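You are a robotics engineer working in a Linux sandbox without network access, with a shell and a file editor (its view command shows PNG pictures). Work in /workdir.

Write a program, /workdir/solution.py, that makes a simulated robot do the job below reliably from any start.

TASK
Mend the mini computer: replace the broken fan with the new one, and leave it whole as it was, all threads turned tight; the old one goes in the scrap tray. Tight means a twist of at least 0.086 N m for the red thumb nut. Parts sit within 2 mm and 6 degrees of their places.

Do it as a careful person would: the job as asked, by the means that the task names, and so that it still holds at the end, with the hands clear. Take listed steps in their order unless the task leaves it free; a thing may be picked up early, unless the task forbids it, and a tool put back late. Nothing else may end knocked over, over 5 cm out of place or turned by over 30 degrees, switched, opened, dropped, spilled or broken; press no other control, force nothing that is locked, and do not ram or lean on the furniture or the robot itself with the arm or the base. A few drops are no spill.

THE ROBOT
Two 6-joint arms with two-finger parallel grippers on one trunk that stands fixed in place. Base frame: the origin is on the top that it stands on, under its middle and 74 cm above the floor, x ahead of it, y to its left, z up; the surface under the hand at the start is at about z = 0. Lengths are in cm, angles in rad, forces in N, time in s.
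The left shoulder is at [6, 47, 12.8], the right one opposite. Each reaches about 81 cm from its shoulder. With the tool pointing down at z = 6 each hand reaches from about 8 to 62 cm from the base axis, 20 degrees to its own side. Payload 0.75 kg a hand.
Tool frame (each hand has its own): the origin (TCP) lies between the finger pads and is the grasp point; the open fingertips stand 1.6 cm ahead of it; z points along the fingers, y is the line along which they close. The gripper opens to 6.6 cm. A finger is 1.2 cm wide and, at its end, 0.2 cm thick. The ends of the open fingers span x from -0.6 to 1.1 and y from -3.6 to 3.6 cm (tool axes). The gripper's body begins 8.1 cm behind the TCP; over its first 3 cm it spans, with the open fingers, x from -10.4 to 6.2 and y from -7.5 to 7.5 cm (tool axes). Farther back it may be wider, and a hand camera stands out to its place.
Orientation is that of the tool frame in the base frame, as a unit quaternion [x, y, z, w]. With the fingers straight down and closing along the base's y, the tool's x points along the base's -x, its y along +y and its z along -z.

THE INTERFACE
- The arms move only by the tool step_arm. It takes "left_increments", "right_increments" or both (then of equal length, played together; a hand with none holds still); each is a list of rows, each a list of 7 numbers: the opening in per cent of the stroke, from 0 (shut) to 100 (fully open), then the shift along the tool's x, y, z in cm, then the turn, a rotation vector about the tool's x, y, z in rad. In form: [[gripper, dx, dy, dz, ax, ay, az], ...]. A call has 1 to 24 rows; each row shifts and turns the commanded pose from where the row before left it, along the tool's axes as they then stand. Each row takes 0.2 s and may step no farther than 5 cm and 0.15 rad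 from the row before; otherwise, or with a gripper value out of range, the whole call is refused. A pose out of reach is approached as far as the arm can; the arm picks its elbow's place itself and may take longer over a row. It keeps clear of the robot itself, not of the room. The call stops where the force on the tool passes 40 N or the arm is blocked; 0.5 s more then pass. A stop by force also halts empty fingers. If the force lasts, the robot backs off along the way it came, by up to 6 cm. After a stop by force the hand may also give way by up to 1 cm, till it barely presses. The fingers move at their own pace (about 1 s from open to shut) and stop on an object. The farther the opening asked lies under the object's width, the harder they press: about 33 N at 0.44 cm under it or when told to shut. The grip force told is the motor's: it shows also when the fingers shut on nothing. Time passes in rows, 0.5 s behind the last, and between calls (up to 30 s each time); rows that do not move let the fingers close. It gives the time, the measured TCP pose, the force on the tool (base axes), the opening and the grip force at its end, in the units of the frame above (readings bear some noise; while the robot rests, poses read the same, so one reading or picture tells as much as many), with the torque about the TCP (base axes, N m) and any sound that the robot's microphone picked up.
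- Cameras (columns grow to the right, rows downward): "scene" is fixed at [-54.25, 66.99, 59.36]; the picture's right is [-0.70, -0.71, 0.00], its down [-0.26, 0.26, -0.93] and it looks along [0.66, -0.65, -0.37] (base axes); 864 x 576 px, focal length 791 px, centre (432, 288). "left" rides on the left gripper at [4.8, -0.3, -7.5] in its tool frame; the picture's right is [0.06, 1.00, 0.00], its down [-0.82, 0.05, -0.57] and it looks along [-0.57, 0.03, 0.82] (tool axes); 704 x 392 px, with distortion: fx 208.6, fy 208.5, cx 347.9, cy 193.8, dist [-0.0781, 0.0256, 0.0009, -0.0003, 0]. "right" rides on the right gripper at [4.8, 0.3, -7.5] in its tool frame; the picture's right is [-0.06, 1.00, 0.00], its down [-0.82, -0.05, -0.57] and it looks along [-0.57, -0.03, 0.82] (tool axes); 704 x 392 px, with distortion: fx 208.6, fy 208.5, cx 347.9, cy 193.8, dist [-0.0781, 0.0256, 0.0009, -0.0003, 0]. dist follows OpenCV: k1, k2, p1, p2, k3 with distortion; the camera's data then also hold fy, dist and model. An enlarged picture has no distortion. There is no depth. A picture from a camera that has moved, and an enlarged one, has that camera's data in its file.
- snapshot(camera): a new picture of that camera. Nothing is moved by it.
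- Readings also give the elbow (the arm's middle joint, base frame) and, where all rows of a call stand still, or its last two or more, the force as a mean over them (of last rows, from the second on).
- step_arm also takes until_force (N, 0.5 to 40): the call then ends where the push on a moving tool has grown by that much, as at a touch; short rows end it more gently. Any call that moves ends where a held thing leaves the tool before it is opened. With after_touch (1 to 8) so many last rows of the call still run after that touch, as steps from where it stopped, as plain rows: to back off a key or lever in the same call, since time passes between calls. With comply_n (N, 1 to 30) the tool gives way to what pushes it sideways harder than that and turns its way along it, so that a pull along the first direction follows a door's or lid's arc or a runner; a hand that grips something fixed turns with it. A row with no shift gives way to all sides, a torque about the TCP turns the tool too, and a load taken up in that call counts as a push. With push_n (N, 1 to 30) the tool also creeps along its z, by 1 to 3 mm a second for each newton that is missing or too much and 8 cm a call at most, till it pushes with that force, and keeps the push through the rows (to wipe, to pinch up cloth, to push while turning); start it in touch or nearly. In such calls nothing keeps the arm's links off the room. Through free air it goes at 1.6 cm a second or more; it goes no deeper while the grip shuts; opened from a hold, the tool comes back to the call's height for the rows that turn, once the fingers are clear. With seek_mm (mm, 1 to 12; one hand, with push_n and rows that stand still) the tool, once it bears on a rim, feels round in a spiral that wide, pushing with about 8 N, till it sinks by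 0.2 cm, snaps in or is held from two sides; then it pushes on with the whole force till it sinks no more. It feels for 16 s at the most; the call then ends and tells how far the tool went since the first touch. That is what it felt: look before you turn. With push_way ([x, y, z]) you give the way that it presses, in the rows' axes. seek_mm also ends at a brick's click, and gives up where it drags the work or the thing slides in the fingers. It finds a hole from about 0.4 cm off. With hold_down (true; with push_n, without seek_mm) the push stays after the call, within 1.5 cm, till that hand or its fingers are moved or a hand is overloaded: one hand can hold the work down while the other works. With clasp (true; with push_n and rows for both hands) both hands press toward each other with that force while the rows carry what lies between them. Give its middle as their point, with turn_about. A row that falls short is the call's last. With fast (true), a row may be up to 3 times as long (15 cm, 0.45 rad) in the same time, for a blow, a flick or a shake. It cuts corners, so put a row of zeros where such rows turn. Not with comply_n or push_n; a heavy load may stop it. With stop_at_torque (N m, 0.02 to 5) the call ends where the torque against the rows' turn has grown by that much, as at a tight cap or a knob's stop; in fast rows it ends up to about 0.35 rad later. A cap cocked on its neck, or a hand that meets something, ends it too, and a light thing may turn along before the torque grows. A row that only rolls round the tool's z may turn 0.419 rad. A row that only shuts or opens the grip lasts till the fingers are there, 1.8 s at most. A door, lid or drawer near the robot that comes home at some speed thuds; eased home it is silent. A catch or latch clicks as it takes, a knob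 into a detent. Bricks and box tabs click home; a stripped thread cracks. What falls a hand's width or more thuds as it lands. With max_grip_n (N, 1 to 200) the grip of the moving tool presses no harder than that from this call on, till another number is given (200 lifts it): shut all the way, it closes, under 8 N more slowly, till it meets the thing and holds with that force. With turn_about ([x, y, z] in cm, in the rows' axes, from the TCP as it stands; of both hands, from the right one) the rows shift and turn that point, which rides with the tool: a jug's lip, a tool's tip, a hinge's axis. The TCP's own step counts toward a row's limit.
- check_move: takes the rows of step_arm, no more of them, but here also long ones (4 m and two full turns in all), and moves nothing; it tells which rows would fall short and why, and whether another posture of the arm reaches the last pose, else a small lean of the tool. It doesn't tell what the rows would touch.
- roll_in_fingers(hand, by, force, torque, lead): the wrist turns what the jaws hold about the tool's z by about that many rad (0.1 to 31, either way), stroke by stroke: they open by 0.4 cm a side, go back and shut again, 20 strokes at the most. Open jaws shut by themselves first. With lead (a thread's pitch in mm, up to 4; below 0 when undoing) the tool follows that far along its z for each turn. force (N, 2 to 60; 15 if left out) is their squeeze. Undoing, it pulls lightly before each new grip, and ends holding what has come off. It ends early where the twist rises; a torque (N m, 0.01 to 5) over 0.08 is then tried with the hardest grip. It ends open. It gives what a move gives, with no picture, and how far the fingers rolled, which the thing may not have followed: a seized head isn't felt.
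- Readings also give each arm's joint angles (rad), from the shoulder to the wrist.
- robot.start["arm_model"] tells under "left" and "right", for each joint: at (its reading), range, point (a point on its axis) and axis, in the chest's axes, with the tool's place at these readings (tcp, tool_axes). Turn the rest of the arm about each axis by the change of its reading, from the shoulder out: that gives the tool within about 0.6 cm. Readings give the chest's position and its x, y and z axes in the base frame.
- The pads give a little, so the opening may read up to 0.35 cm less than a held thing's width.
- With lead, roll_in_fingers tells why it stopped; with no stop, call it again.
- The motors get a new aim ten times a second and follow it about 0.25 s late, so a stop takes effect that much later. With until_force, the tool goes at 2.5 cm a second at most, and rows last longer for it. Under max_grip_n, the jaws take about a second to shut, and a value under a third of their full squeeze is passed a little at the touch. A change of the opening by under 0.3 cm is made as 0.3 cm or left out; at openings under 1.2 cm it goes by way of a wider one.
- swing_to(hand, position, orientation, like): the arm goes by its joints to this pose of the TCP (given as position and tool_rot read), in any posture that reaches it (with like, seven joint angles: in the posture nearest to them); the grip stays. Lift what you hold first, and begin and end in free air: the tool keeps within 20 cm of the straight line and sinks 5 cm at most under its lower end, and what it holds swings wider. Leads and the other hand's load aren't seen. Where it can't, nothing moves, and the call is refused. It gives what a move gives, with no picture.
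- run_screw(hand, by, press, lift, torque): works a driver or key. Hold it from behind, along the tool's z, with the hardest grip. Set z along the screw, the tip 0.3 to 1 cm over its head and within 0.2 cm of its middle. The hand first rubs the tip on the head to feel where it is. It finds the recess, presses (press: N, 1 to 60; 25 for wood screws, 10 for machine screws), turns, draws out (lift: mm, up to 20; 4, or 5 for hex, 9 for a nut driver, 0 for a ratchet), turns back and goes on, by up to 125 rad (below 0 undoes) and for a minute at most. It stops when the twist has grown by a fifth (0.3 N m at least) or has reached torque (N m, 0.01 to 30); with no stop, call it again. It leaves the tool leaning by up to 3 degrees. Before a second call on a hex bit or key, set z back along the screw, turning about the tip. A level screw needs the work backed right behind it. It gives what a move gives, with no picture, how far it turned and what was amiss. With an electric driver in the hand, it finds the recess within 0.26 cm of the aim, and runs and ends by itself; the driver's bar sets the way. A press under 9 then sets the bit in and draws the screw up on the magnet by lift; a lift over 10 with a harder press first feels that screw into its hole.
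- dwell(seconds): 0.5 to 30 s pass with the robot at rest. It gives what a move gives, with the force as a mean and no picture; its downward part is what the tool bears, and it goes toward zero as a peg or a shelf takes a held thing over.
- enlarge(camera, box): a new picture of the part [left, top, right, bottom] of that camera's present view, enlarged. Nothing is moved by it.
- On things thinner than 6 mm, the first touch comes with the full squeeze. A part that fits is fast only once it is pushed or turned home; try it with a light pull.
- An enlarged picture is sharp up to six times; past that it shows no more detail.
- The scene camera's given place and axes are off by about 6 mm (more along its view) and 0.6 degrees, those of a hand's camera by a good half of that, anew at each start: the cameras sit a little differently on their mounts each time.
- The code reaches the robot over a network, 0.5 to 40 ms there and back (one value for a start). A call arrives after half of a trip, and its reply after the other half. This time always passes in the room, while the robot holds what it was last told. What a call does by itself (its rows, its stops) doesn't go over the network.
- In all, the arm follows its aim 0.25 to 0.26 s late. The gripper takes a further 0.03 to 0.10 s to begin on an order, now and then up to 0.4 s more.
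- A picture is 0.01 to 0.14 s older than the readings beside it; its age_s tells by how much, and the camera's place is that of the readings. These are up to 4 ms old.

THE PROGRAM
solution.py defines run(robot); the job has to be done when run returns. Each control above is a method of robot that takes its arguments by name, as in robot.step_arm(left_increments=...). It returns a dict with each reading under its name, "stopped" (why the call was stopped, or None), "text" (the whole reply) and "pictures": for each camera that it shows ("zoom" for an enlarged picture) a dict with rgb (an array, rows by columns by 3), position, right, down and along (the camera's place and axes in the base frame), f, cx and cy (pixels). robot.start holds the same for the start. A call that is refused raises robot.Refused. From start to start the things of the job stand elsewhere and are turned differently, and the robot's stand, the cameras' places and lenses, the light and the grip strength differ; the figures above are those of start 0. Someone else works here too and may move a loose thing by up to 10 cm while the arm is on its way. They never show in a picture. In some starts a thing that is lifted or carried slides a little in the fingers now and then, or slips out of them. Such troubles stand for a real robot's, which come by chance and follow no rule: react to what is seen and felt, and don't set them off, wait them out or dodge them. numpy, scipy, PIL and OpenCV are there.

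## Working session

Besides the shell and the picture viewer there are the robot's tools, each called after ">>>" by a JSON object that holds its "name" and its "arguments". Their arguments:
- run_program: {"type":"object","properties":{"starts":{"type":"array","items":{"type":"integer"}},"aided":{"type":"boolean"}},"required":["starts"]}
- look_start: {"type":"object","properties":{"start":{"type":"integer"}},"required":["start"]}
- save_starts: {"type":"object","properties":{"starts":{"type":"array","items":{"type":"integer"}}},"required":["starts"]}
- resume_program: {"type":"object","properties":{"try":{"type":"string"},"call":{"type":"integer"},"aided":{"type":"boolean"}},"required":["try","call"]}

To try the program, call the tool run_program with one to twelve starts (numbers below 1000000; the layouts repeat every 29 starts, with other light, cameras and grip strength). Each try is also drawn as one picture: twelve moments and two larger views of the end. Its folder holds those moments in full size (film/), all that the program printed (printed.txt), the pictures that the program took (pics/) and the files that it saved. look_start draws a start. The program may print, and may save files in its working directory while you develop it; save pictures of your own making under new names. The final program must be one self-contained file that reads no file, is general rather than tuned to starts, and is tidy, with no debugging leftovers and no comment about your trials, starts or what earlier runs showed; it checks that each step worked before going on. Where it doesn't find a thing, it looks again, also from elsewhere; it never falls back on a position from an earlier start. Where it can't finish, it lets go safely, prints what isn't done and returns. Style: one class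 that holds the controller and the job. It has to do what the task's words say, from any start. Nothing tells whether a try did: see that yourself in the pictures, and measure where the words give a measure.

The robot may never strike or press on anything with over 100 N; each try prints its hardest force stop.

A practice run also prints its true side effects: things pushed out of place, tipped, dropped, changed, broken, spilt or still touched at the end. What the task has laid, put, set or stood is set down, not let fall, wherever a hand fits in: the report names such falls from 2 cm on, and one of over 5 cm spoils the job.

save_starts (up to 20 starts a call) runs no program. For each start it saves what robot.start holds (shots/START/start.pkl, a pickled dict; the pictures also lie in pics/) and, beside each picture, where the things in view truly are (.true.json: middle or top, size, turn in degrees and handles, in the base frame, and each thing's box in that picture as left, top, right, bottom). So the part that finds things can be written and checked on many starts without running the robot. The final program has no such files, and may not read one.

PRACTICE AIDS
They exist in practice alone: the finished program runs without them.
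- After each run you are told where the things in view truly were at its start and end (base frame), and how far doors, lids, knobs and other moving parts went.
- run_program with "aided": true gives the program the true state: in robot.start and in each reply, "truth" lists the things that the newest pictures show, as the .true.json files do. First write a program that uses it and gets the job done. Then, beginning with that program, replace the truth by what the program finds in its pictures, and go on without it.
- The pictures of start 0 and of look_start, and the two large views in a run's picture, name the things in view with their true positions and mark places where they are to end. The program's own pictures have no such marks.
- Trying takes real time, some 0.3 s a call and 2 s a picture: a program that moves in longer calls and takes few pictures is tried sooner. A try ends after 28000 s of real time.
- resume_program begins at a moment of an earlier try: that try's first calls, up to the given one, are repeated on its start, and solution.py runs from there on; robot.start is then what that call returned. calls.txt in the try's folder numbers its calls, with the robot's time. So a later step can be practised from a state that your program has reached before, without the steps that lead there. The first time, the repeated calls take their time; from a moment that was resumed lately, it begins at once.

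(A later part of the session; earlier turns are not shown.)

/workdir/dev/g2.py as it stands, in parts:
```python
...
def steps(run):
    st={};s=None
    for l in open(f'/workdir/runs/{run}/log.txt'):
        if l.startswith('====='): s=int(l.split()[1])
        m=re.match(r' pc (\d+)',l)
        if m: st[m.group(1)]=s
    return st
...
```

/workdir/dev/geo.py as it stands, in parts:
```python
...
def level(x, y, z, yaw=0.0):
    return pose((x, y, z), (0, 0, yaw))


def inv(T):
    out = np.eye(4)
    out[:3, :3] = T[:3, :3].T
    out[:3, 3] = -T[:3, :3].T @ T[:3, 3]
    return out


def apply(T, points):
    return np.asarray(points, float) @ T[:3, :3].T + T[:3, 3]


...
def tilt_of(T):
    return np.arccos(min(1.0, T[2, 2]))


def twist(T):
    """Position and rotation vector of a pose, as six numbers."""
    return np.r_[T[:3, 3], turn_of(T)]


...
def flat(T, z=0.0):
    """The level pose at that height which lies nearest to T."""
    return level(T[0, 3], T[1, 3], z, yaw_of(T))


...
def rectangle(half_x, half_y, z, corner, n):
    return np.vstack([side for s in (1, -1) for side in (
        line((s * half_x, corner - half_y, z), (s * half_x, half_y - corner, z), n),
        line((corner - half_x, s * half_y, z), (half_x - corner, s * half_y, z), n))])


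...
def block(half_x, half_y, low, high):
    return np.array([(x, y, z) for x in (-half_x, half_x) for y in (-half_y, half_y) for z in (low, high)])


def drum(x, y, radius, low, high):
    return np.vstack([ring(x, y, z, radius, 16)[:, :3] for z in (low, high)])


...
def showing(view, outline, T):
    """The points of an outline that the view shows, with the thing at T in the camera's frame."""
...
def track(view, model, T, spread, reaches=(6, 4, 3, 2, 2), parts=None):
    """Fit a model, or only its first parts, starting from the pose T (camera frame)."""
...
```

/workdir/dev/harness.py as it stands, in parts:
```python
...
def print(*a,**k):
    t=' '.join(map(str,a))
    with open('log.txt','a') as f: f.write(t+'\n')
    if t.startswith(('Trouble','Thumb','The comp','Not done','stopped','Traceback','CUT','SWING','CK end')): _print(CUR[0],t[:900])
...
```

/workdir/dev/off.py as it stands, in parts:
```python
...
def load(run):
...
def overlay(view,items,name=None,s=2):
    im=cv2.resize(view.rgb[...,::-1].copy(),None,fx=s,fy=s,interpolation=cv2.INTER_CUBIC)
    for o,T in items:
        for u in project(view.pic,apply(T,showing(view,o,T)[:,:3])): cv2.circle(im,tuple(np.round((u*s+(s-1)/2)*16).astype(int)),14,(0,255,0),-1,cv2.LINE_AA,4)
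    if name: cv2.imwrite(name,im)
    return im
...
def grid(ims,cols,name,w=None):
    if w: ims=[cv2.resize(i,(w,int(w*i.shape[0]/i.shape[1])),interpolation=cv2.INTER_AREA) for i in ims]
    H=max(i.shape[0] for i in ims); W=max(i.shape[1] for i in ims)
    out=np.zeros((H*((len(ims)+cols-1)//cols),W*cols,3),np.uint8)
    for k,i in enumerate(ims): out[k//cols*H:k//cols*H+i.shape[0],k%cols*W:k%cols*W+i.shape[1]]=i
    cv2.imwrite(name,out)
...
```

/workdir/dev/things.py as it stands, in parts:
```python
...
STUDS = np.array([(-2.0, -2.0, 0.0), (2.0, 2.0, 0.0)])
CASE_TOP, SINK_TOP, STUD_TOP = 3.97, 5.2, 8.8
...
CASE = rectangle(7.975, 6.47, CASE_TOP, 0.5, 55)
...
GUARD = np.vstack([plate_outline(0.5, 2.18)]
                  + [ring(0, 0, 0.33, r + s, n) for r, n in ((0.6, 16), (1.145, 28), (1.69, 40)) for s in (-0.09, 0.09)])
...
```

```bash
cd /workdir; cat dev/harness.py dev/mk.py dev/sub.py dev/v.py dev/sl.py dev/off.py dev/things.py; ls runs | tail -20
```

```text
import pickle,base64,zlib,traceback,time
np.set_printoptions(precision=3,suppress=True,linewidth=220)
MM=np.array([10,10,10,57.3,57.3,57.3])
_print=print; BRIEF=[]
def print(*a,**k):
    t=' '.join(map(str,a))
    with open('log.txt','a') as f: f.write(t+'\n')
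    if t.startswith(('Trouble','Thumb','The comp','Not done','stopped','Traceback','CUT','SWING','CK end')): _print(CUR[0],t[:900])
CUR=[0]
class Counter:
    def __init__(s,robot,n): s.r=robot; s.n=n; s.start=robot.start; s.Refused=robot.Refused; s.truth=robot.start.get('truth')
    def __getattr__(s,name):
        f=getattr(s.r,name)
        def g(**k):
            r=f(**k); s.n+=1
            if 'truth' in r: s.truth=r['truth']
            for l in r['text'].split('\n'):
                if 'sound' in l or 'heard' in l: print('SOUND',s.n,l)
            return r
        return g
class Stop(Exception): pass
CK={}; VIEWS=[]; T0=time.time(); FAILS=[]
def ck(m,name):
    d={k:v for k,v in vars(m).items() if k!='robot' and not callable(v)}
    d['now']={k:v for k,v in d['now'].items() if k!='pictures'}
    CK[name]=(m.robot.n,pickle.dumps(d)); print('CK',name,'call',m.robot.n,'t',m.now['t'],'real',round(time.time()-T0),flush=True)
def keep(view,tag,**k):
    VIEWS.append(dict(tag=str(len(VIEWS)),kind=tag,pic={a:b for a,b in view.pic.items() if a!='rgb'},png=cv2.imencode('.png',view.rgb)[1],camera=view.camera,free=cv2.imencode('.png',view.free)[1],**k))
def begin(m,k,name):
    if k<getattr(m,'step',0): return False
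    m.step=CUR[0]=k; print('=====',k,name); ck(m,str(k))
    if k>=UNTIL: raise Stop()
    return True
def fail(m,trouble):
    FAILS.append(trouble); print('FAIL at call',m.robot.n,' < '.join(f'{f.name}:{f.lineno}' for f in traceback.extract_tb(trouble.__traceback__)[::-1]))
    ck(m,f'f{len(FAILS)}')
    if len(FAILS)>=MAXFAIL: raise Stop()
def say(m,tag,hand='left'):
    print(tag,'|',' | '.join(l for l in m.now['text'].split('\n') if not l.startswith(('right_' if hand=='left' else 'left_','chest',hand+'_elbow',hand+' joints'))))
def exp(m): m.mend()
def run(robot):
    if STATE:
        m=Mender.__new__(Mender); m.__dict__.update(pickle.loads(zlib.decompress(base64.b64decode(STATE[1])))); m.robot=Counter(robot,STATE[0])
    else: m=Mender(Counter(robot,0))
    try: exp(m)
    except Stop: print('stopped')
    except Exception: print(traceback.format_exc())
    ck(m,'end')
    pickle.dump(CK,open('ck.pkl','wb')); pickle.dump(VIEWS,open('views.pkl','wb'))
"""usage: [UNTIL=k] [MAXFAIL=n] [EXP=x.py] mk.py [run checkpoint] | mk.py final  -> solution.py"""
import sys,base64,zlib,pickle,os
src=''.join(open('/workdir/dev/'+p+'.py').read() for p in('geo','things','ctl','see','job'))
if sys.argv[1:]==['final']:
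    src=''.join(l for l in src.splitlines(True) if not l.rstrip().endswith('#D'))
else:
    state=None
    if len(sys.argv)>1:
        ck=pickle.load(open(f'/workdir/runs/{sys.argv[1]}/ck.pkl','rb'))
        if len(sys.argv)==2: print({k:v[0] for k,v in ck.items()}); sys.exit()
        n,blob=ck[sys.argv[2]]; state=(n,base64.b64encode(zlib.compress(blob)).decode()); print('resume at call',n)
    E=os.environ.get
    src+=f"\nSTATE={state!r}\nUNTIL={E('UNTIL',99)}\nMAXFAIL={E('MAXFAIL',4)}\n"+open('/workdir/dev/harness.py').read()
    if E('EXP'): src+=open('/workdir/dev/'+E('EXP')).read()
compile(src,'solution.py','exec')
open('/workdir/solution.py','w').write(src)
def sub(f,a,b):
    f='/workdir/dev/'+f+'.py'; s=open(f).read(); assert s.count(a)==1,(f,s.count(a),a); open(f,'w').write(s.replace(a,b))
def between(f,a,b,new):
    f='/workdir/dev/'+f+'.py'; s=open(f).read(); i=s.index(a); j=s.index(b,i) if b else len(s); open(f,'w').write(s[:i]+new+s[j:])
exec(open('/workdir/dev/off.py').read())
V=load(sys.argv[1])
if len(sys.argv)==2: print(list(V)); sys.exit()
ims=[]
for k in sys.argv[4:]:
    im=overlay(V[k],getattr(V[k],'items',[]) if os.environ.get('O') else []); cv2.putText(im,k,(8,40),0,1.3,(0,255,255),2); ims.append(im)
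grid(ims,int(sys.argv[2]),'/workdir/m1.png',int(sys.argv[3]))
"""usage: sl.py run step.. -> compact log of these steps"""
import sys,re
st=None
for l in open(f'/workdir/runs/{sys.argv[1]}/log.txt'):
    if l.startswith('====='): st=l.split()[1]
    if st in sys.argv[2:]:
        if l.startswith((' pc',' load','CK','  settle',' loose','  scan','FAIL')) : continue
        l=re.sub(r'\s+',' ',l).replace('[ ','[').replace(' ]',']').replace('-0. ','0 ').replace(' 0. ',' 0 ')
        if l.startswith(' slide'):
            l=re.sub(r'\] \[(\S+) (\S+) \S+ ',r'] xy[\1 \2] r[',l,count=1); l=l.replace(' slide ','s').replace('studs ','').replace('lift ','L')
            l=re.sub(r'miss \[\S+ \S+ (\S+) [^\]]*\]',r'mz \1',l); l=re.sub(r'pivot \[\S+ \S+ \S+ (\S+ \S+) \S+\]',r'pv[\1]',l); l=re.sub(r'case \[\S+ \S+ (\S+ \S+ \S+) \S+\]',r'c[\1]',l)
        print(l[:170])
# offline helpers
import pickle,sys,os
exec(open('/workdir/dev/geo.py').read()); exec(open('/workdir/dev/things.py').read())
np.set_printoptions(precision=3,suppress=True,linewidth=200)
def load(run):
    out={}
    for v in pickle.load(open(f'/workdir/runs/{run}/views.pkl','rb')):
        pic=dict(v['pic'],rgb=cv2.imdecode(v['png'],1))
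        w=view_of(pic,v['camera']); w.free=cv2.imdecode(v['free'],0)
        for k in v:
            if k not in('pic','png','free','camera'): setattr(w,k,v[k])
        out[v['tag']]=w
    return out
def overlay(view,items,name=None,s=2):
    im=cv2.resize(view.rgb[...,::-1].copy(),None,fx=s,fy=s,interpolation=cv2.INTER_CUBIC)
    for o,T in items:
        for u in project(view.pic,apply(T,showing(view,o,T)[:,:3])): cv2.circle(im,tuple(np.round((u*s+(s-1)/2)*16).astype(int)),14,(0,255,0),-1,cv2.LINE_AA,4)
    if name: cv2.imwrite(name,im)
    return im
def rect(view,T,z,half,cell,c=(0,0)):
    g=np.arange(-half,half+cell/2,cell); x,y=np.meshgrid(g+c[0],-g+c[1])
    u=project(view.pic,apply(T,np.stack([x,y,0*x+z],-1))).astype(np.float32)
    return cv2.remap(view.rgb[...,::-1].copy(),u[...,0],u[...,1],cv2.INTER_CUBIC)
def grid(ims,cols,name,w=None):
    if w: ims=[cv2.resize(i,(w,int(w*i.shape[0]/i.shape[1])),interpolation=cv2.INTER_AREA) for i in ims]
    H=max(i.shape[0] for i in ims); W=max(i.shape[1] for i in ims)
    out=np.zeros((H*((len(ims)+cols-1)//cols),W*cols,3),np.uint8)
    for k,i in enumerate(ims): out[k//cols*H:k//cols*H+i.shape[0],k%cols*W:k%cols*W+i.shape[1]]=i
    cv2.imwrite(name,out)
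def shape_fit(model,theta,views,Ts,reaches=(4,3,2,2),sig=None,hide=None,fixT=False):
    """model(theta)->outline (fixed point count). joint fit of theta and poses"""
    theta=np.array(theta,float); t0=theta.copy(); n=len(theta); Ts=list(Ts)
    sig=np.full(n,.3) if sig is None else np.array(sig)
    for reach in reaches:
        o=model(theta); data=[]
        for v,T in zip(views,Ts):
            w=hide(v,T) if hide else v
            oo=np.c_[o[:,:9]]; s=showing(w,oo,T)
            idx=np.nonzero((oo[:,None,:6]==s[None,:,:6]).all(2).any(1))[0]
            e,nn,f=nearest_edges(w,o[idx],T,reach); data.append((idx[f],e[f],nn[f]))
        def res(x):
            o=model(x[:n]); out=[(x[:n]-t0)/sig*.3]
            for k,(v,T,(idx,e,nn)) in enumerate(zip(views,Ts,data)):
                Tk=T if fixT else nudge(T,x[n+6*k:n+6*k+6])
                out.append(((e-project(v.pic,apply(Tk,o[idx,:3])))*nn).sum(1))
            return np.concatenate(out)
        r=least_squares(res,np.r_[theta,np.zeros(0 if fixT else 6*len(Ts))],loss='cauchy',f_scale=.3*reach,x_scale='jac')
        theta=r.x[:n]
        if not fixT: Ts=[nudge(T,r.x[n+6*k:n+6*k+6]) for k,T in enumerate(Ts)]
    print('theta',theta,'median px',np.median(np.abs(r.fun[n:])).round(2))
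    return theta,Ts


# ---------------------------------------------------------------- the things
# A model has parts, each an outline with the solids that can hide it; the first part is the one
# searched for, on a grid of that cell size.  period is the turn after which it looks the same.

HALF = 2.5                            # half the side of the fans, the filter and the guard
STUDS = np.array([(-2.0, -2.0, 0.0), (2.0, 2.0, 0.0)])
CASE_TOP, SINK_TOP, STUD_TOP = 3.97, 5.2, 8.8
NUT_RADIUS, NUT_HEIGHT = 0.8, 1.1
THREAD = 0.42                         # how far a nut rises before it is free
TIGHT = 0.086                         # the least twist of a tight nut, N m
TRAY_FLOOR = 0.4
CASE_WEIGHT = 11.0
HARDEST = 200                         # a grip limit that limits nothing


def plate_outline(height, opening):
    return np.vstack([fourfold(line((HALF, -2.1, height), (HALF, 2.1, height), 30), ring(2, 2, height, 0.22, 16)),
                      ring(0, 0, height, opening, 100)])


CASE = rectangle(7.975, 6.47, CASE_TOP, 0.5, 55)
CASE_SOLID, STACK_SOLID = block(8, 6.5, 0, CASE_TOP), block(2.7, 2.7, 0, STUD_TOP)
GUARD = np.vstack([plate_outline(0.5, 2.18)]
                  + [ring(0, 0, 0.33, r + s, n) for r, n in ((0.6, 16), (1.145, 28), (1.69, 40)) for s in (-0.09, 0.09)])
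FILTER = plate_outline(0.6, 2.285)
FAN = np.vstack([plate_outline(1.5, 2.28), ring(0, 0, 1.47, 0.905, 48), ring(0, 0, 1.47, 0.2, 12)])
NUT = np.vstack([ring(0, 0, NUT_HEIGHT - 0.02, 0.78, 48), ring(0, 0, NUT_HEIGHT - 0.02, 0.225, 16),
                 ring(0, 0, 0.02, 0.78, 40, side=1)])
TRAY = rectangle(5.45, 6.45, 2.75, 1.2, 40)


def new_thing(name, outline, solid, period, hue=None, cell=0.06, bite=0.0, squeeze=HARDEST, stud=None):
    """pose is where the thing lies loose, place where it sits in the computer's frame, and astray that it
    has to be looked for.  The fingers take it with their tips bite below its top, and with that squeeze."""
    return SimpleNamespace(name=name, parts=[(outline, [])], solid=solid, height=solid[:, 2].max(),
                           width=np.ptp(solid[:, 0]).round(1), period=period, hue=hue, cell=cell, bite=bite,
                           squeeze=squeeze, stud=stud, pose=None, place=None, astray=False)


def new_plate(name, outline, height, bite, hue=None):
    return new_thing(name, outline, block(HALF, HALF, 0, height), np.pi / 2, hue, bite=bite)


def new_nut(stud):
    solid = np.vstack([drum(0, 0, NUT_RADIUS, 0, NUT_HEIGHT), ((NUT_RADIUS, 0, 0), (-NUT_RADIUS, 0, 0))])
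    return new_thing('thumb nut', NUT, solid, 0.0, hue=0, cell=0.05, bite=0.72, squeeze=15, stud=stud)


def grip_on(thing, yaw, near=(0, 0, 0)):
    """The tool's pose in the frame of a thing that it takes: a nut in line with the wrist, a plate with
    the pads toward the point near."""
    ahead = 0.0 if thing.stud is not None else 0.8 * np.dot((np.cos(yaw), np.sin(yaw), 0), near) + 0.37
    return level(0, 0, thing.height - thing.bite + TIP, yaw) @ DOWN @ pose((-ahead, 0, 0))
029_start13
030_start13
031_start0
031_start2
031_start22
031_start25
031_start26
031_start5
032_start0
032_start12
032_start14
032_start19
032_start21
032_start23
032_start28
032_start3
032_start4
032_start5
032_start6
032_start8
```

```bash
cd /workdir; cat dev/g1.py dev/g2.py; for r in runs/032_*; do echo $r $(grep -c dipped $r/log.txt); done; awk '/^=====/{st=$2} st>=10' runs/032_start21/log.txt | grep -v "^  settle\|^CK" | head -50 | cut -c1-150
```

```text
exec(open('/workdir/dev/off.py').read())
import glob,time
MOUNTS = {'left': pose((4.8, -0.29, -7.43), np.radians((-28.07, -26.42, 83.60))),'right': pose((4.8, 0.29, -7.43), np.radians((-26.90, -28.50, 90.23)))}
for run in ('032_start4','032_start19','032_start0','032_start28'):
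    V=load(run)
    for k,v in V.items():
        if v.kind!='mount': continue
        o=v.items[0][0]; hand='left' if np.linalg.norm(turn_of(v.T@MOUNTS['left']))<0.05 else 'right'
        t=time.time(); out=[]
        for sh in product((0,-0.4,0.4),repeat=3):
            T,share=fit(v,o,inv(pose(sh)@MOUNTS[hand]),(0.4,0.4,0.4,0.003,0.003,0.006),(24,16,10,6,4,3,2,2))
            out.append((round(share,2),inv(T)[:3,3].round(2).tolist()))
        out.sort(reverse=True); print(run,k,hand,out[0],sum(s>0.85 for s,_ in out),round(time.time()-t,1))
exec(open('/workdir/dev/off.py').read())
import re
def steps(run):
    st={};s=None
    for l in open(f'/workdir/runs/{run}/log.txt'):
        if l.startswith('====='): s=int(l.split()[1])
        m=re.match(r' pc (\d+)',l)
        if m: st[m.group(1)]=s
    return st
def sink(h,z): return fourfold(line((h,-2.5,z),(h,2.5,z),40,(1,0,-0.08)))
def refine(v,h=2.6,z=4.0,sp=0.08,tilt=0.003,top=7.8,shift=(0,0,0)):
    tall=[drum(x,y,.85,7.8,9.4) for x,y,_ in STUDS]
    model=SimpleNamespace(height=CASE_TOP,parts=[(CASE,tall+[block(2.85,2.85,CASE_TOP,top)]),(sink(h,z),tall)])
    P=v.camera@v.T@level(0,0,5); P=pose(shift)@flat(P,P[2,3])@level(0,0,-5)
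    T,share=track(v,model,inv(v.camera)@P,(sp,sp,sp,tilt,tilt,0.01),(6,4,3,2,2))
    return T,share,model
if __name__=='__main__':
  for run in ('032_start0','032_start5','032_start21','032_start14'):
    V=load(run); st=steps(run)
    for s in (1,2,3,7,8,9,10,11):
        ks=[k for k in st if st[k]==s]
        if not ks: continue
        D=[];N=[];S=[];W=[]
        for k in ks:
            v=V[k]; T,share,m=refine(v); D.append((apply(inv(v.T)@T,(0,0,8.8))-(0,0,8.8))*10); S.append(share)
            W.append(apply(v.camera@T,(0,0,8.8)))
            N.append(len(showing(v,m.parts[1][0],T)))
        D=np.array(D); print(run[4:],s,len(ks),'mean',D.mean(0).round(2),'sd',D.std(0).round(2),'max',np.abs(D).max().round(1),'share',np.min(S).round(2),'sinkpts',np.min(N),np.max(N))
runs/032_start0 4
runs/032_start12 11
runs/032_start14 5
runs/032_start19 0
runs/032_start21 9
runs/032_start23 0
runs/032_start28 5
runs/032_start3 2
runs/032_start4 0
runs/032_start5 4
runs/032_start6 4
runs/032_start8 7
===== 10 screw on the first nut
 loose 290 0.95 [-5.  -2.7  0.8  0.1 -0.1  0. ]
 loose 291 0.99 [ 0.2 -0.4  0.2 -0.2 -0.4 -0. ]
 loose 292 0.96 [ 0.1 -0.1 -0.1 -0.1 -0.2  0. ]
  shut 1.52 15.8 [ 0.1 -0.5 19.4]
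 load 293 0.94 [-0.  -0.1 -0.3 -0.1 -0.2 -0. ]
 pc 294 0.86 [21.395  8.712  7.812] [-71.069   0.203]
 pc 295 0.98 [21.405  8.715  7.813] [-70.981   0.259]
 load 296 0.9 [-0.2  0.2  0.2  0.8  0.2  0. ]
 pc 297 0.97 [21.377  8.717  7.819] [-71.017   0.204]
 load 298 0.93 [-1.5 -0.1  0.8 -0.5  8.7  0. ]
  dipped [[1.3, 0.3, 0.6]] 6.1
 pc 299 0.98 [21.412  8.716  7.816] [-71.01    0.112]
 load 300 0.98 [ 0.  -0.1 -0.1 -0.6  0.4 -0. ]
 pc 301 0.98 [21.404  8.732  7.806] [-70.982   0.232]
 load 302 0.93 [-0.1  0.   0.2  0.   0.   0. ]
  dipped [[1.1, 0.2, 0.9]] 4.8
 pc 303 0.98 [21.408  8.723  7.839] [-70.945   0.232]
 load 304 0.97 [ 0.1  0.  -0.2 -0.  -0.2 -0. ]
 pc 305 0.99 [21.404  8.723  7.811] [-71.003   0.215]
 load 306 0.93 [-0.5  0.1  0.4  0.9  1.5  0. ]
  dipped [[1.9, 0.2, 1.0]] 1.9
 pc 307 0.97 [21.4    8.735  7.82 ] [-71.007   0.209]
 load 308 0.97 [ 0.3 -0.1 -0.2 -0.6 -0.5 -0. ]
 pc 309 0.99 [21.384  8.726  7.819] [-70.917   0.258]
 load 310 0.95 [-2.  -0.1 -0.9 -0.2  9.7 -0. ]
  dipped [[1.7, 0.8, 1.1]] 3.5
 pc 311 0.96 [21.428  8.742  7.821] [-70.87    0.306]
 load 312 1.0 [ 0.1 -0.  -0.2 -0.   0.4  0. ]
 pc 313 0.97 [21.438  8.741  7.823] [-70.874   0.308]
 load 314 0.93 [-1.   0.   0.5 -0.1  5.9  0. ]
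  dipped [[1.4, -0.4, 0.9]] 3.4
Trouble: the thumb nut does not go onto the studs
FAIL at call 827 put_on:1194 < screw_on:1244 < attempt:1371
stopped
```

```bash
cd /workdir; O=1 python3 dev/v.py 032_start21 2 900 294 295 297 298; grep -h dipped runs/032_*/log.txt | cut -c1-90
```

```text
  dipped [[0.5, -0.3, -2.3], [0.6, -0.4, -2.3]] 1.4
  dipped [[0.4, -0.4, -1.3], [0.2, -0.2, -1.3]] 0.6
  dipped [[0.3, 0.2, -4.9], [0.3, 0.1, -5.2]] -1.5
  dipped [[-0.5, 0.1, -5.7]] -0.8
  dipped [[-0.2, 0.1, -0.1], [-0.3, 0.2, -0.2]] 4.9
  dipped [[-0.0, 1.4, -0.2], [-0.1, 1.5, -0.1]] 7.4
  dipped [[-1.7, 0.6, -1.7], [-1.8, 0.7, -1.8]] 1.6
  dipped [[0.5, 1.4, -0.2], [0.5, 1.3, 0.0]] 3.0
  dipped [[0.0, 1.9, -0.2], [-0.1, 2.0, -0.2]] 6.8
  dipped [[0.0, 1.9, -0.2], [-0.1, 2.0, -0.2]] 4.4
  dipped [[-0.0, 1.6, -0.2], [-0.0, 1.7, -0.3]] 4.7
  dipped [[0.0, 1.1, -0.1], [0.1, 1.0, -0.2]] 2.6
  dipped [[1.2, 1.4, 0.1], [1.1, 1.5, -0.1]] 5.9
  dipped [[0.1, -0.1, -2.6], [-0.0, 0.1, -3.0]] -0.3
  dipped [[0.3, 0.8, -1.2], [0.6, 0.6, -1.4]] 4.0
  dipped [[-0.1, -0.0, -1.6], [-0.1, -0.0, -2.3]] 1.6
  dipped [[0.3, 0.4, -1.4], [0.3, 0.4, -1.5]] 0.8
  dipped [[-0.2, -0.2, -3.8], [-0.1, -0.2, -4.6]] -0.5
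  dipped [[-0.2, -0.4, -5.6]] 2.4
  dipped [[-0.2, -0.7, -2.6]] 0.3
  dipped [[0.1, 0.4, -2.3], [0.0, 0.5, -2.2]] 2.8
  dipped [[-0.4, -0.0, -3.8], [-0.5, 0.1, -4.2]] -0.1
  dipped [[0.6, 0.5, -0.0], [0.8, 0.3, -0.4]] 2.8
  dipped [[-1.2, -0.2, -5.9], [-1.0, -0.3, -6.8]] -0.2
  dipped [[1.3, 0.3, 0.6]] 6.1
  dipped [[1.1, 0.2, 0.9]] 4.8
  dipped [[1.9, 0.2, 1.0]] 1.9
  dipped [[1.7, 0.8, 1.1]] 3.5
  dipped [[1.4, -0.4, 0.9]] 3.4
  dipped [[-0.6, 0.1, -2.9], [-0.6, 0.0, -3.0]] -1.9
  dipped [[-0.4, -0.5, -1.1], [-0.5, -0.4, -1.3]] 0.1
  dipped [[0.2, -0.1, -3.3], [0.2, -0.1, -3.4]] -1.0
  dipped [[0.3, -0.9, -2.8]] -0.9
  dipped [[-0.1, -0.5, -5.0]] 0.0
  dipped [[0.4, -0.1, -2.9], [0.4, -0.1, -2.2]] 1.5
  dipped [[0.2, -0.2, -1.8], [0.1, -0.1, -1.8]] 0.6
  dipped [[0.0, -0.4, -1.4], [-0.2, -0.2, -1.2]] 0.8
  dipped [[-0.5, -0.5, -1.7], [-0.7, -0.3, -3.1]] 2.4
  dipped [[1.1, 0.1, -7.1], [1.1, 0.2, -6.4]] -1.4
  dipped [[0.6, 0.4, -3.9]] -0.3
  dipped [[0.3, -0.2, -1.0], [0.3, -0.2, -1.0]] -2.3
  dipped [[-0.1, -0.5, -0.8], [-0.1, -0.5, -0.8]] -0.8
  dipped [[0.1, -0.1, -0.7], [0.1, -0.2, -0.7]] -3.3
  dipped [[-0.2, -0.2, -1.4], [-0.2, -0.2, -1.2]] 1.5
  dipped [[-0.6, -0.6, -0.8], [-0.6, -0.6, -1.0]] -0.4
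  dipped [[-0.0, 0.0, -1.1], [-0.0, 0.0, -1.1]] 0.6
  dipped [[-0.1, -0.0, -1.8], [-0.1, -0.0, -1.9]] 0.9
  dipped [[-0.2, -0.1, -1.5], [-0.4, 0.1, -1.9]] -0.4
  dipped [[0.5, 0.1, -4.0], [0.6, 0.1, -4.4]] -0.6
  dipped [[-0.2, -0.5, -3.4]] 0.6
  dipped [[-0.2, -0.9, -2.9]] -1.2
```

View /workdir/m1.png

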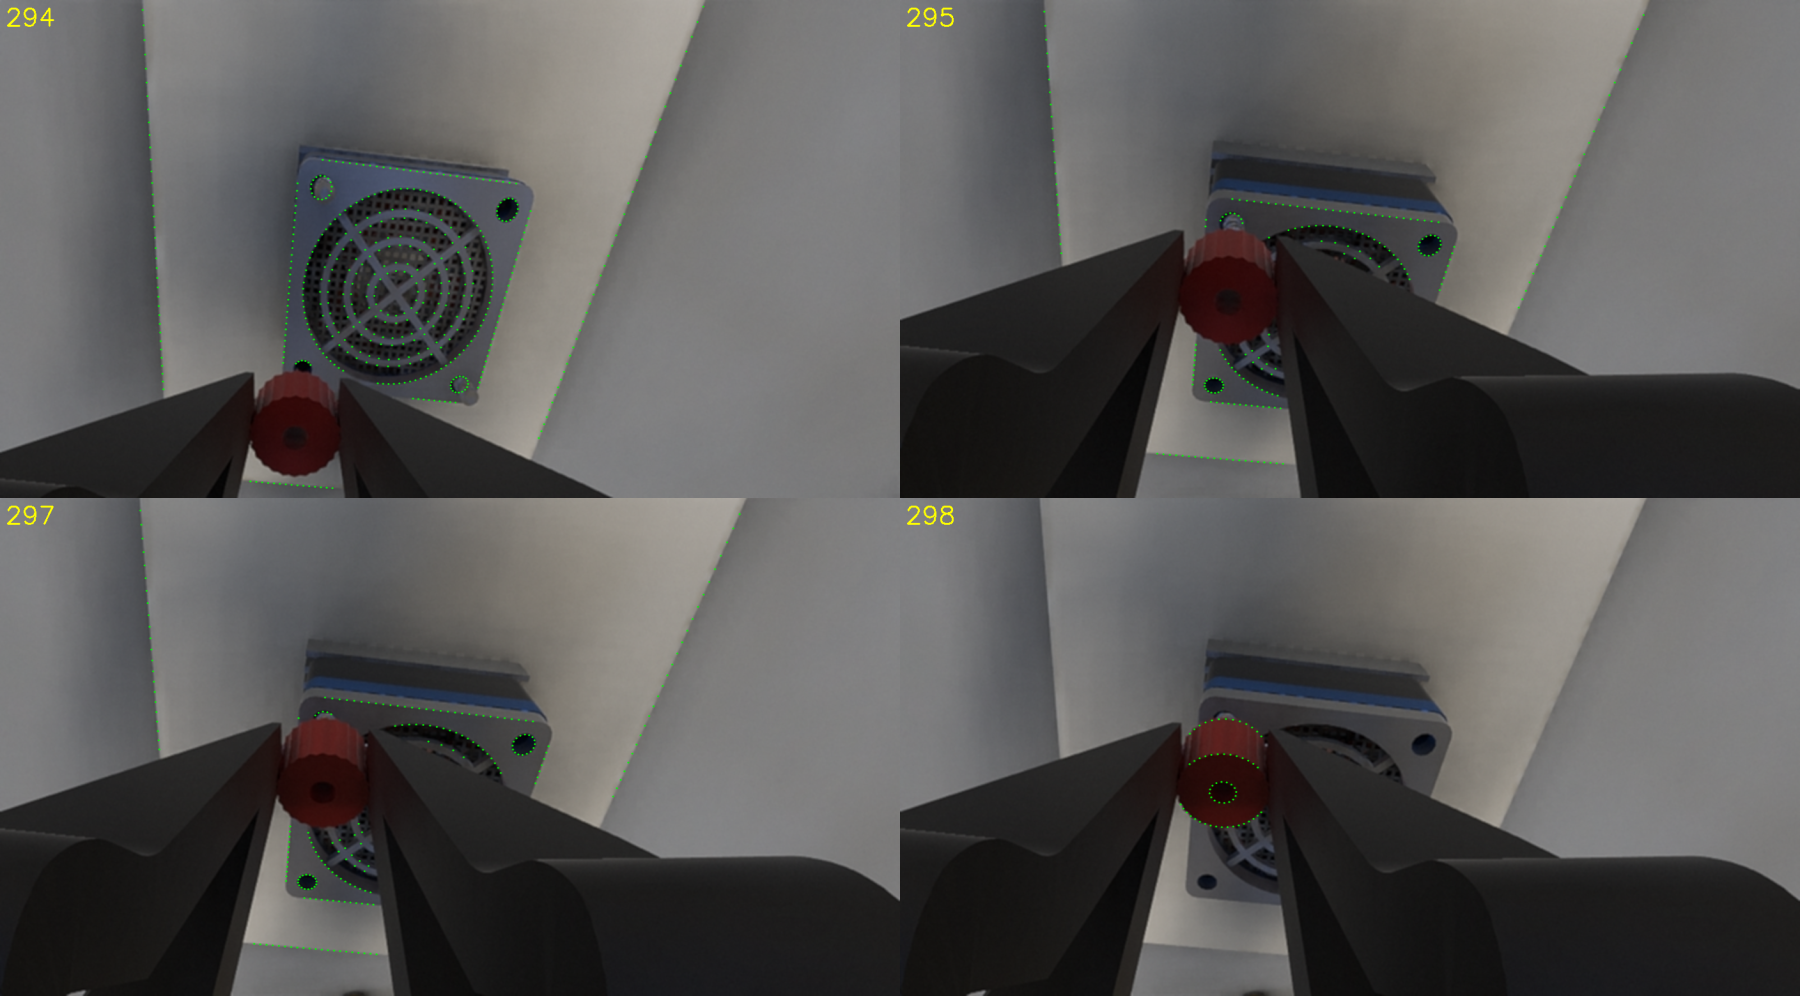

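```bash
cd /workdir; ls runs/032_start21 | head -20; cat runs/032_start21/printed.txt | head; for r in 0 5 8 14 21 28; do echo == $r; awk '/^=====/{st=$2} st>=7 && st<=9 && /^ plate/ {print st, $0}' runs/032_start$r/log.txt | cut -c1-100; done; cat shots/21/pics/*left*.true.json | head -60
```

```text
calls.txt
ck.pkl
film
film.png
log.txt
pics
printed.txt
solution.py
views.pkl
5 Trouble: the broken fan does not come off
5 Trouble: the broken fan has cocked
6 Trouble: the broken fan did not get down to its spot
7 Trouble: the new fan has cocked
10 Trouble: the thumb nut does not go onto the studs
10 stopped
10 CK end call 827 t 2158.6 real 2193
== 0
7  plate 175 0.91 [ 0.6  0.2 14.7  1.3 -5.1 -0.3]
7  plate 177 0.92 [ 0.7  0.3 14.4  1.3 -4.9 -0.4]
7  plate 195 0.91 [ 0.   0.1  0.4 -0.2  0.4 -0. ]
8  plate 220 0.94 [-0.6 -0.3 12.3 -6.3  1.6  0.8]
8  plate 222 0.94 [-0.7 -0.3 12.2 -6.2  1.6  0.8]
8  plate 240 0.96 [-0.2 -0.   0.3  0.3 -0.  -0.3]
9  plate 261 0.92 [-0.4  0.2  0.5  0.1 -0.3  0.1]
== 5
7  plate 173 0.92 [ 0.2 -0.1 -0.1 -0.   0.2  0.4]
8  plate 200 0.97 [ 0.8  0.1  3.2  0.8 -5.  -0.4]
8  plate 202 0.96 [ 0.7  0.1  3.1  0.9 -5.1 -0.4]
8  plate 210 0.97 [ 0.2 -0.1  0.7 -0.1  1.1 -0.2]
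9  plate 231 0.98 [ 0.5  0.5  0.8  0.   1.3 -0.1]
== 8
7  plate 231 0.93 [ 0.1 -0.1  0.2  0.2 -0.1  0. ]
8  plate 260 0.96 [-0.1 -0.1  0.2  0.2 -0.2 -0. ]
9  plate 283 0.92 [-0.2 -0.1  0.1 -0.1 -0.1  0.1]
== 14
7  plate 168 0.91 [ 0.1  0.6 18.3  5.2 -1.5  0.2]
7  plate 170 0.85 [ 0.   0.7 18.2  5.1 -1.5  0.3]
7  plate 196 0.89 [ 0.1 -0.1  0.4 -0.4 -0.3  0. ]
8  plate 221 0.94 [-0.4 -0.6 12.3 -2.1  5.7 -0.2]
8  plate 223 0.94 [-0.4 -0.5 12.1 -2.1  5.9 -0.2]
8  plate 241 0.95 [ 0.  -0.1 -0.   0.  -0.1  0. ]
9  plate 264 0.93 [-0.7 -0.7  0.1 -0.1 -0.  -0. ]
== 21
7  plate 217 0.9 [-0.9 -0.8 17.6 -5.1  1.   0.3]
7  plate 219 0.9 [-0.9 -0.8 17.5 -5.3  1.   0.3]
7  plate 239 0.93 [-0.5 -0.1  0.2  0.3 -0.2 -0. ]
8  plate 266 0.97 [-0.5 -0.2  0.  -0.1 -0.1 -0.2]
9  plate 289 0.95 [-0.7 -0.6  0.2  0.  -0.2 -0.3]
== 28
7  plate 221 0.94 [ 0.3  0.4 14.4  4.9 -1.3  0.3]
7  plate 223 0.91 [ 0.3  0.5 14.3  5.  -1.6  0.3]
7  plate 243 0.92 [-0.1  0.1  0.4 -0.4 -0.2  0.1]
8  plate 268 0.96 [-0.8  0.2 10.6 -2.3  9.7 -0.8]
8  plate 270 0.95 [-0.9  0.4 10.5 -2.3  9.6 -0.8]
8  plate 286 0.95 [-0.2  0.1  0.2  0.1 -0.   0.4]
9  plate 309 0.94 [ 0.3 -0.3  0.3  0.1 -0.2  0.1]
{"time_s": 0.0, "things": [{"name": "mini computer", "centre": [20.6, 8.9, 4.4], "size": [16.0, 13.0, 8.8], "yaw": -69.0, "tilt": 0, "foot_top_z": [0.0, 8.8], "box": [146, -49, 336, 88]}, {"name": "new fan", "centre": [36.0, 6.7, 0.8], "size": [5.0, 5.0, 1.5], "yaw": 86.0, "tilt": 0, "foot_top_z": [0.0, 1.5], "box": [242, 108, 279, 144]}, {"name": "dust filter", "centre": [20.6, 8.9, 7.0], "size": [5.0, 5.0, 0.6], "yaw": -69.0, "tilt": 0, "foot_top_z": [6.7, 7.3], "box": [206, -38, 274, 38]}, {"name": "finger guard", "centre": [20.6, 8.9, 7.5], "size": [5.0, 5.0, 0.5], "yaw": -69.0, "tilt": 0, "foot_top_z": [7.3, 7.8], "box":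 [198, -42, 272, 36]}, {"name": "red thumb nut", "centre": [18.0, 10.0, 8.3], "size": [1.6, 1.6, 1.1], "yaw": -69.0, "tilt": 0, "foot_top_z": [7.8, 8.9], "box": [228, -44, 251, -25]}, {"name": "red thumb nut", "centre": [23.2, 7.7, 8.3], "size": [1.6, 1.6, 1.1], "yaw": -69.0, "tilt": 0, "foot_top_z": [7.8, 8.9], "box": [217, 20, 239, 40]}, {"name": "broken fan", "centre": [20.6, 8.9, 5.9], "size": [5.0, 5.0, 1.5], "yaw": -69.0, "tilt": 0, "foot_top_z": [5.2, 6.7], "box": [217, -41, 278, 38]}, {"name": "scrap tray", "top": [28.6, -12.4, 0.4], "size": [10.0, 12.0], "yaw": 155.0}, {"name": "scrap tray", "centre": [28.6, -12.4, 1.4], "size": [11.0, 13.0, 2.8], "yaw": 155.0, "tilt": 0, "foot_top_z": [0.0, 2.8], "box": [3, -30, 177, 125]}, {"name": "leaflet", "centre": [58.7, 16.2, 13.3], "size": [42.0, 19.3, 26.5], "yaw": -85.0, "tilt": 0, "foot_top_z": [0.0, 26.5], "box": [169, 191, 446, 370]}]}
```

```bash
cd /workdir; cat > dev/g4.py <<'EOF'
exec(open('/workdir/dev/g2.py').read().split("if __name__")[0])
def both(v,tilt):
    tall=[drum(x,y,.85,7.8,9.4) for x,y,_ in STUDS]
    case=SimpleNamespace(height=CASE_TOP,parts=[(CASE,tall+[block(2.85,2.85,CASE_TOP,7.8)])])
    P=v.camera@v.T@level(0,0,5); P=flat(P,P[2,3])@level(0,0,-5)
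    T,share=track(v,case,inv(v.camera)@P,(.3,.3,.3,tilt,tilt,0.05),(8,6,4,3,2,2))
    g=SimpleNamespace(height=.5,parts=[(GUARD,[apply(level(0,0,-7.3),s) for s in tall])])
    G,s2=track(v,g,T@level(0,0,7.3),(.2,.2,.2,.02,.02,.05),(8,6,4,3,2,2))
    s=showing(v,CASE,T); n=[(s[:,0]>7.9).sum(),(s[:,0]<-7.9).sum(),(s[:,1]>6.4).sum(),(s[:,1]<-6.4).sum()]
    return twist(inv(T@level(0,0,7.3))@G)*[10,10,10,57.3,57.3,57.3],n,tilt_of(v.camera@T)*57.3
for run in sys.argv[1:]:
    V=load(run); st=steps(run)
    ks=[k for k in st if st[k]==0]
    for k in ks[3:]:
        print(run[4:],k,*[ (lambda r:f'{r[0][:3].round(1)} t{r[2]:.2f}')(both(V[k],t)) for t in (0.05,0.01,0.003)],both(V[k],.01)[1])
EOF
python3 dev/g4.py 032_start21 032_start5 | sed 's/np.int64//g; s/[()]//g'
```

```text
start21 6 [ 0.6 -0.   0.3] t0.49 [0.5 0.  0.3] t0.42 [0.1 0.2 0.1] t0.16 [0, 54, 46, 29]
start21 7 [ 0.1  0.1 -0. ] t0.21 [ 0.1  0.2 -0. ] t0.18 [ 0.1  0.2 -0. ] t0.10 [37, 43, 41, 41]
start21 8 [-0.2 -0.3  0.2] t0.26 [-0.2 -0.3  0.2] t0.23 [-0.3 -0.1  0.3] t0.11 [41, 24, 47, 37]
start21 9 [ 0.3 -0.4  0.1] t0.43 [ 0.3 -0.4  0.1] t0.42 [ 0.4 -0.4  0.1] t0.33 [28, 55, 55, 38]
start21 11 [-0.  -0.1  0.4] t2.32 [0.2 0.2 0.5] t1.99 [1.9 0.7 0.8] t0.21 [55, 13, 55, 53]
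start21 12 [-0.3  0.3  0.3] t0.31 [-0.1  0.   0.3] t0.04 [-0.1  0.   0.3] t0.00 [11, 0, 49, 35]
start21 13 [-0.3 -2.  -0.3] t1.46 [-1.3 -1.4 -0.1] t0.97 [-0.3 -1.2  0.2] t0.04 [54, 35, 42, 38]
start21 14 [-0.  -0.3  0.3] t0.10 [-0.  -0.3  0.3] t0.09 [ 0.  -0.4  0.3] t0.04 [55, 41, 40, 41]
start21 15 [ 0.  -0.1  0.3] t0.12 [ 0.  -0.1  0.3] t0.11 [ 0.1 -0.1  0.3] t0.05 [32, 36, 50, 0]
start21 16 [ 0.3 -0.1  0. ] t0.31 [ 0.3 -0.1  0. ] t0.30 [0.2 0.  0. ] t0.18 [46, 37, 31, 42]
start5 6 [-0.1 -0.  -0.1] t0.43 [-0.   0.1 -0.2] t0.38 [ 0.1  0.4 -0.3] t0.17 [51, 43, 45, 0]
start5 7 [ 0.1 -0.  -0.3] t0.35 [ 0.1 -0.  -0.3] t0.31 [ 0.   0.2 -0.2] t0.14 [38, 39, 44, 40]
start5 8 [-0.2 -0.2 -0.2] t0.49 [-0.3 -0.2 -0.3] t0.40 [-0.6 -0.1 -0.4] t0.15 [40, 45, 34, 41]
start5 9 [ 0.  -0.  -0.4] t0.28 [ 0.  -0.  -0.4] t0.27 [ 0.  -0.1 -0.4] t0.21 [55, 35, 55, 38]
start5 11 [0.  0.1 0.2] t4.15 [-0.3  1.9 -0.2] t2.38 [-1.2 -0.6 -0. ] t0.22 [35, 55, 51, 55]
start5 12 [0.1 0.  0.2] t0.18 [0.1 0.  0.2] t0.15 [-0.   0.1  0.2] t0.08 [7, 37, 39, 53]
start5 13 [ 0.2 -0.3  0.4] t0.47 [ 0.2 -0.3  0.4] t0.42 [-0.1 -0.2  0.5] t0.20 [27, 55, 41, 43]
start5 14 [-0.5 -0.5 -1.5] t2.28 [ 0.8 -1.2  0.2] t0.09 [ 0.7 -1.2  0.3] t0.03 [43, 55, 38, 35]
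start5 15 [-0.1 -0.2 -0. ] t0.72 [ 0.  -0.1  0. ] t0.62 [0.6 0.1 0.1] t0.18 [31, 38, 13, 47]
start5 16 [-0.1 -0.3  0.2] t0.79 [-0.2 -0.3  0.2] t0.75 [-0.4  0.1  0.2] t0.39 [34, 39, 47, 21]
```

```bash
cd /workdir; cat > dev/g5.py <<'EOF'
exec(open('/workdir/dev/g2.py').read().split("if __name__")[0])
ims=[]
for run in sys.argv[1:]:
    V=load(run); st=steps(run)
    ks=[k for k in st if st[k]==7][:2]
    for k in ks:
        v=V[k]; ims.append(overlay(v,v.items+[(rectangle(2.6,2.6,5.2,0,20),v.T)]))
grid(ims,2,'/workdir/m1.png',900)
EOF
python3 dev/g5.py 032_start12 032_start21 032_start8
```

```text
(no output)
```

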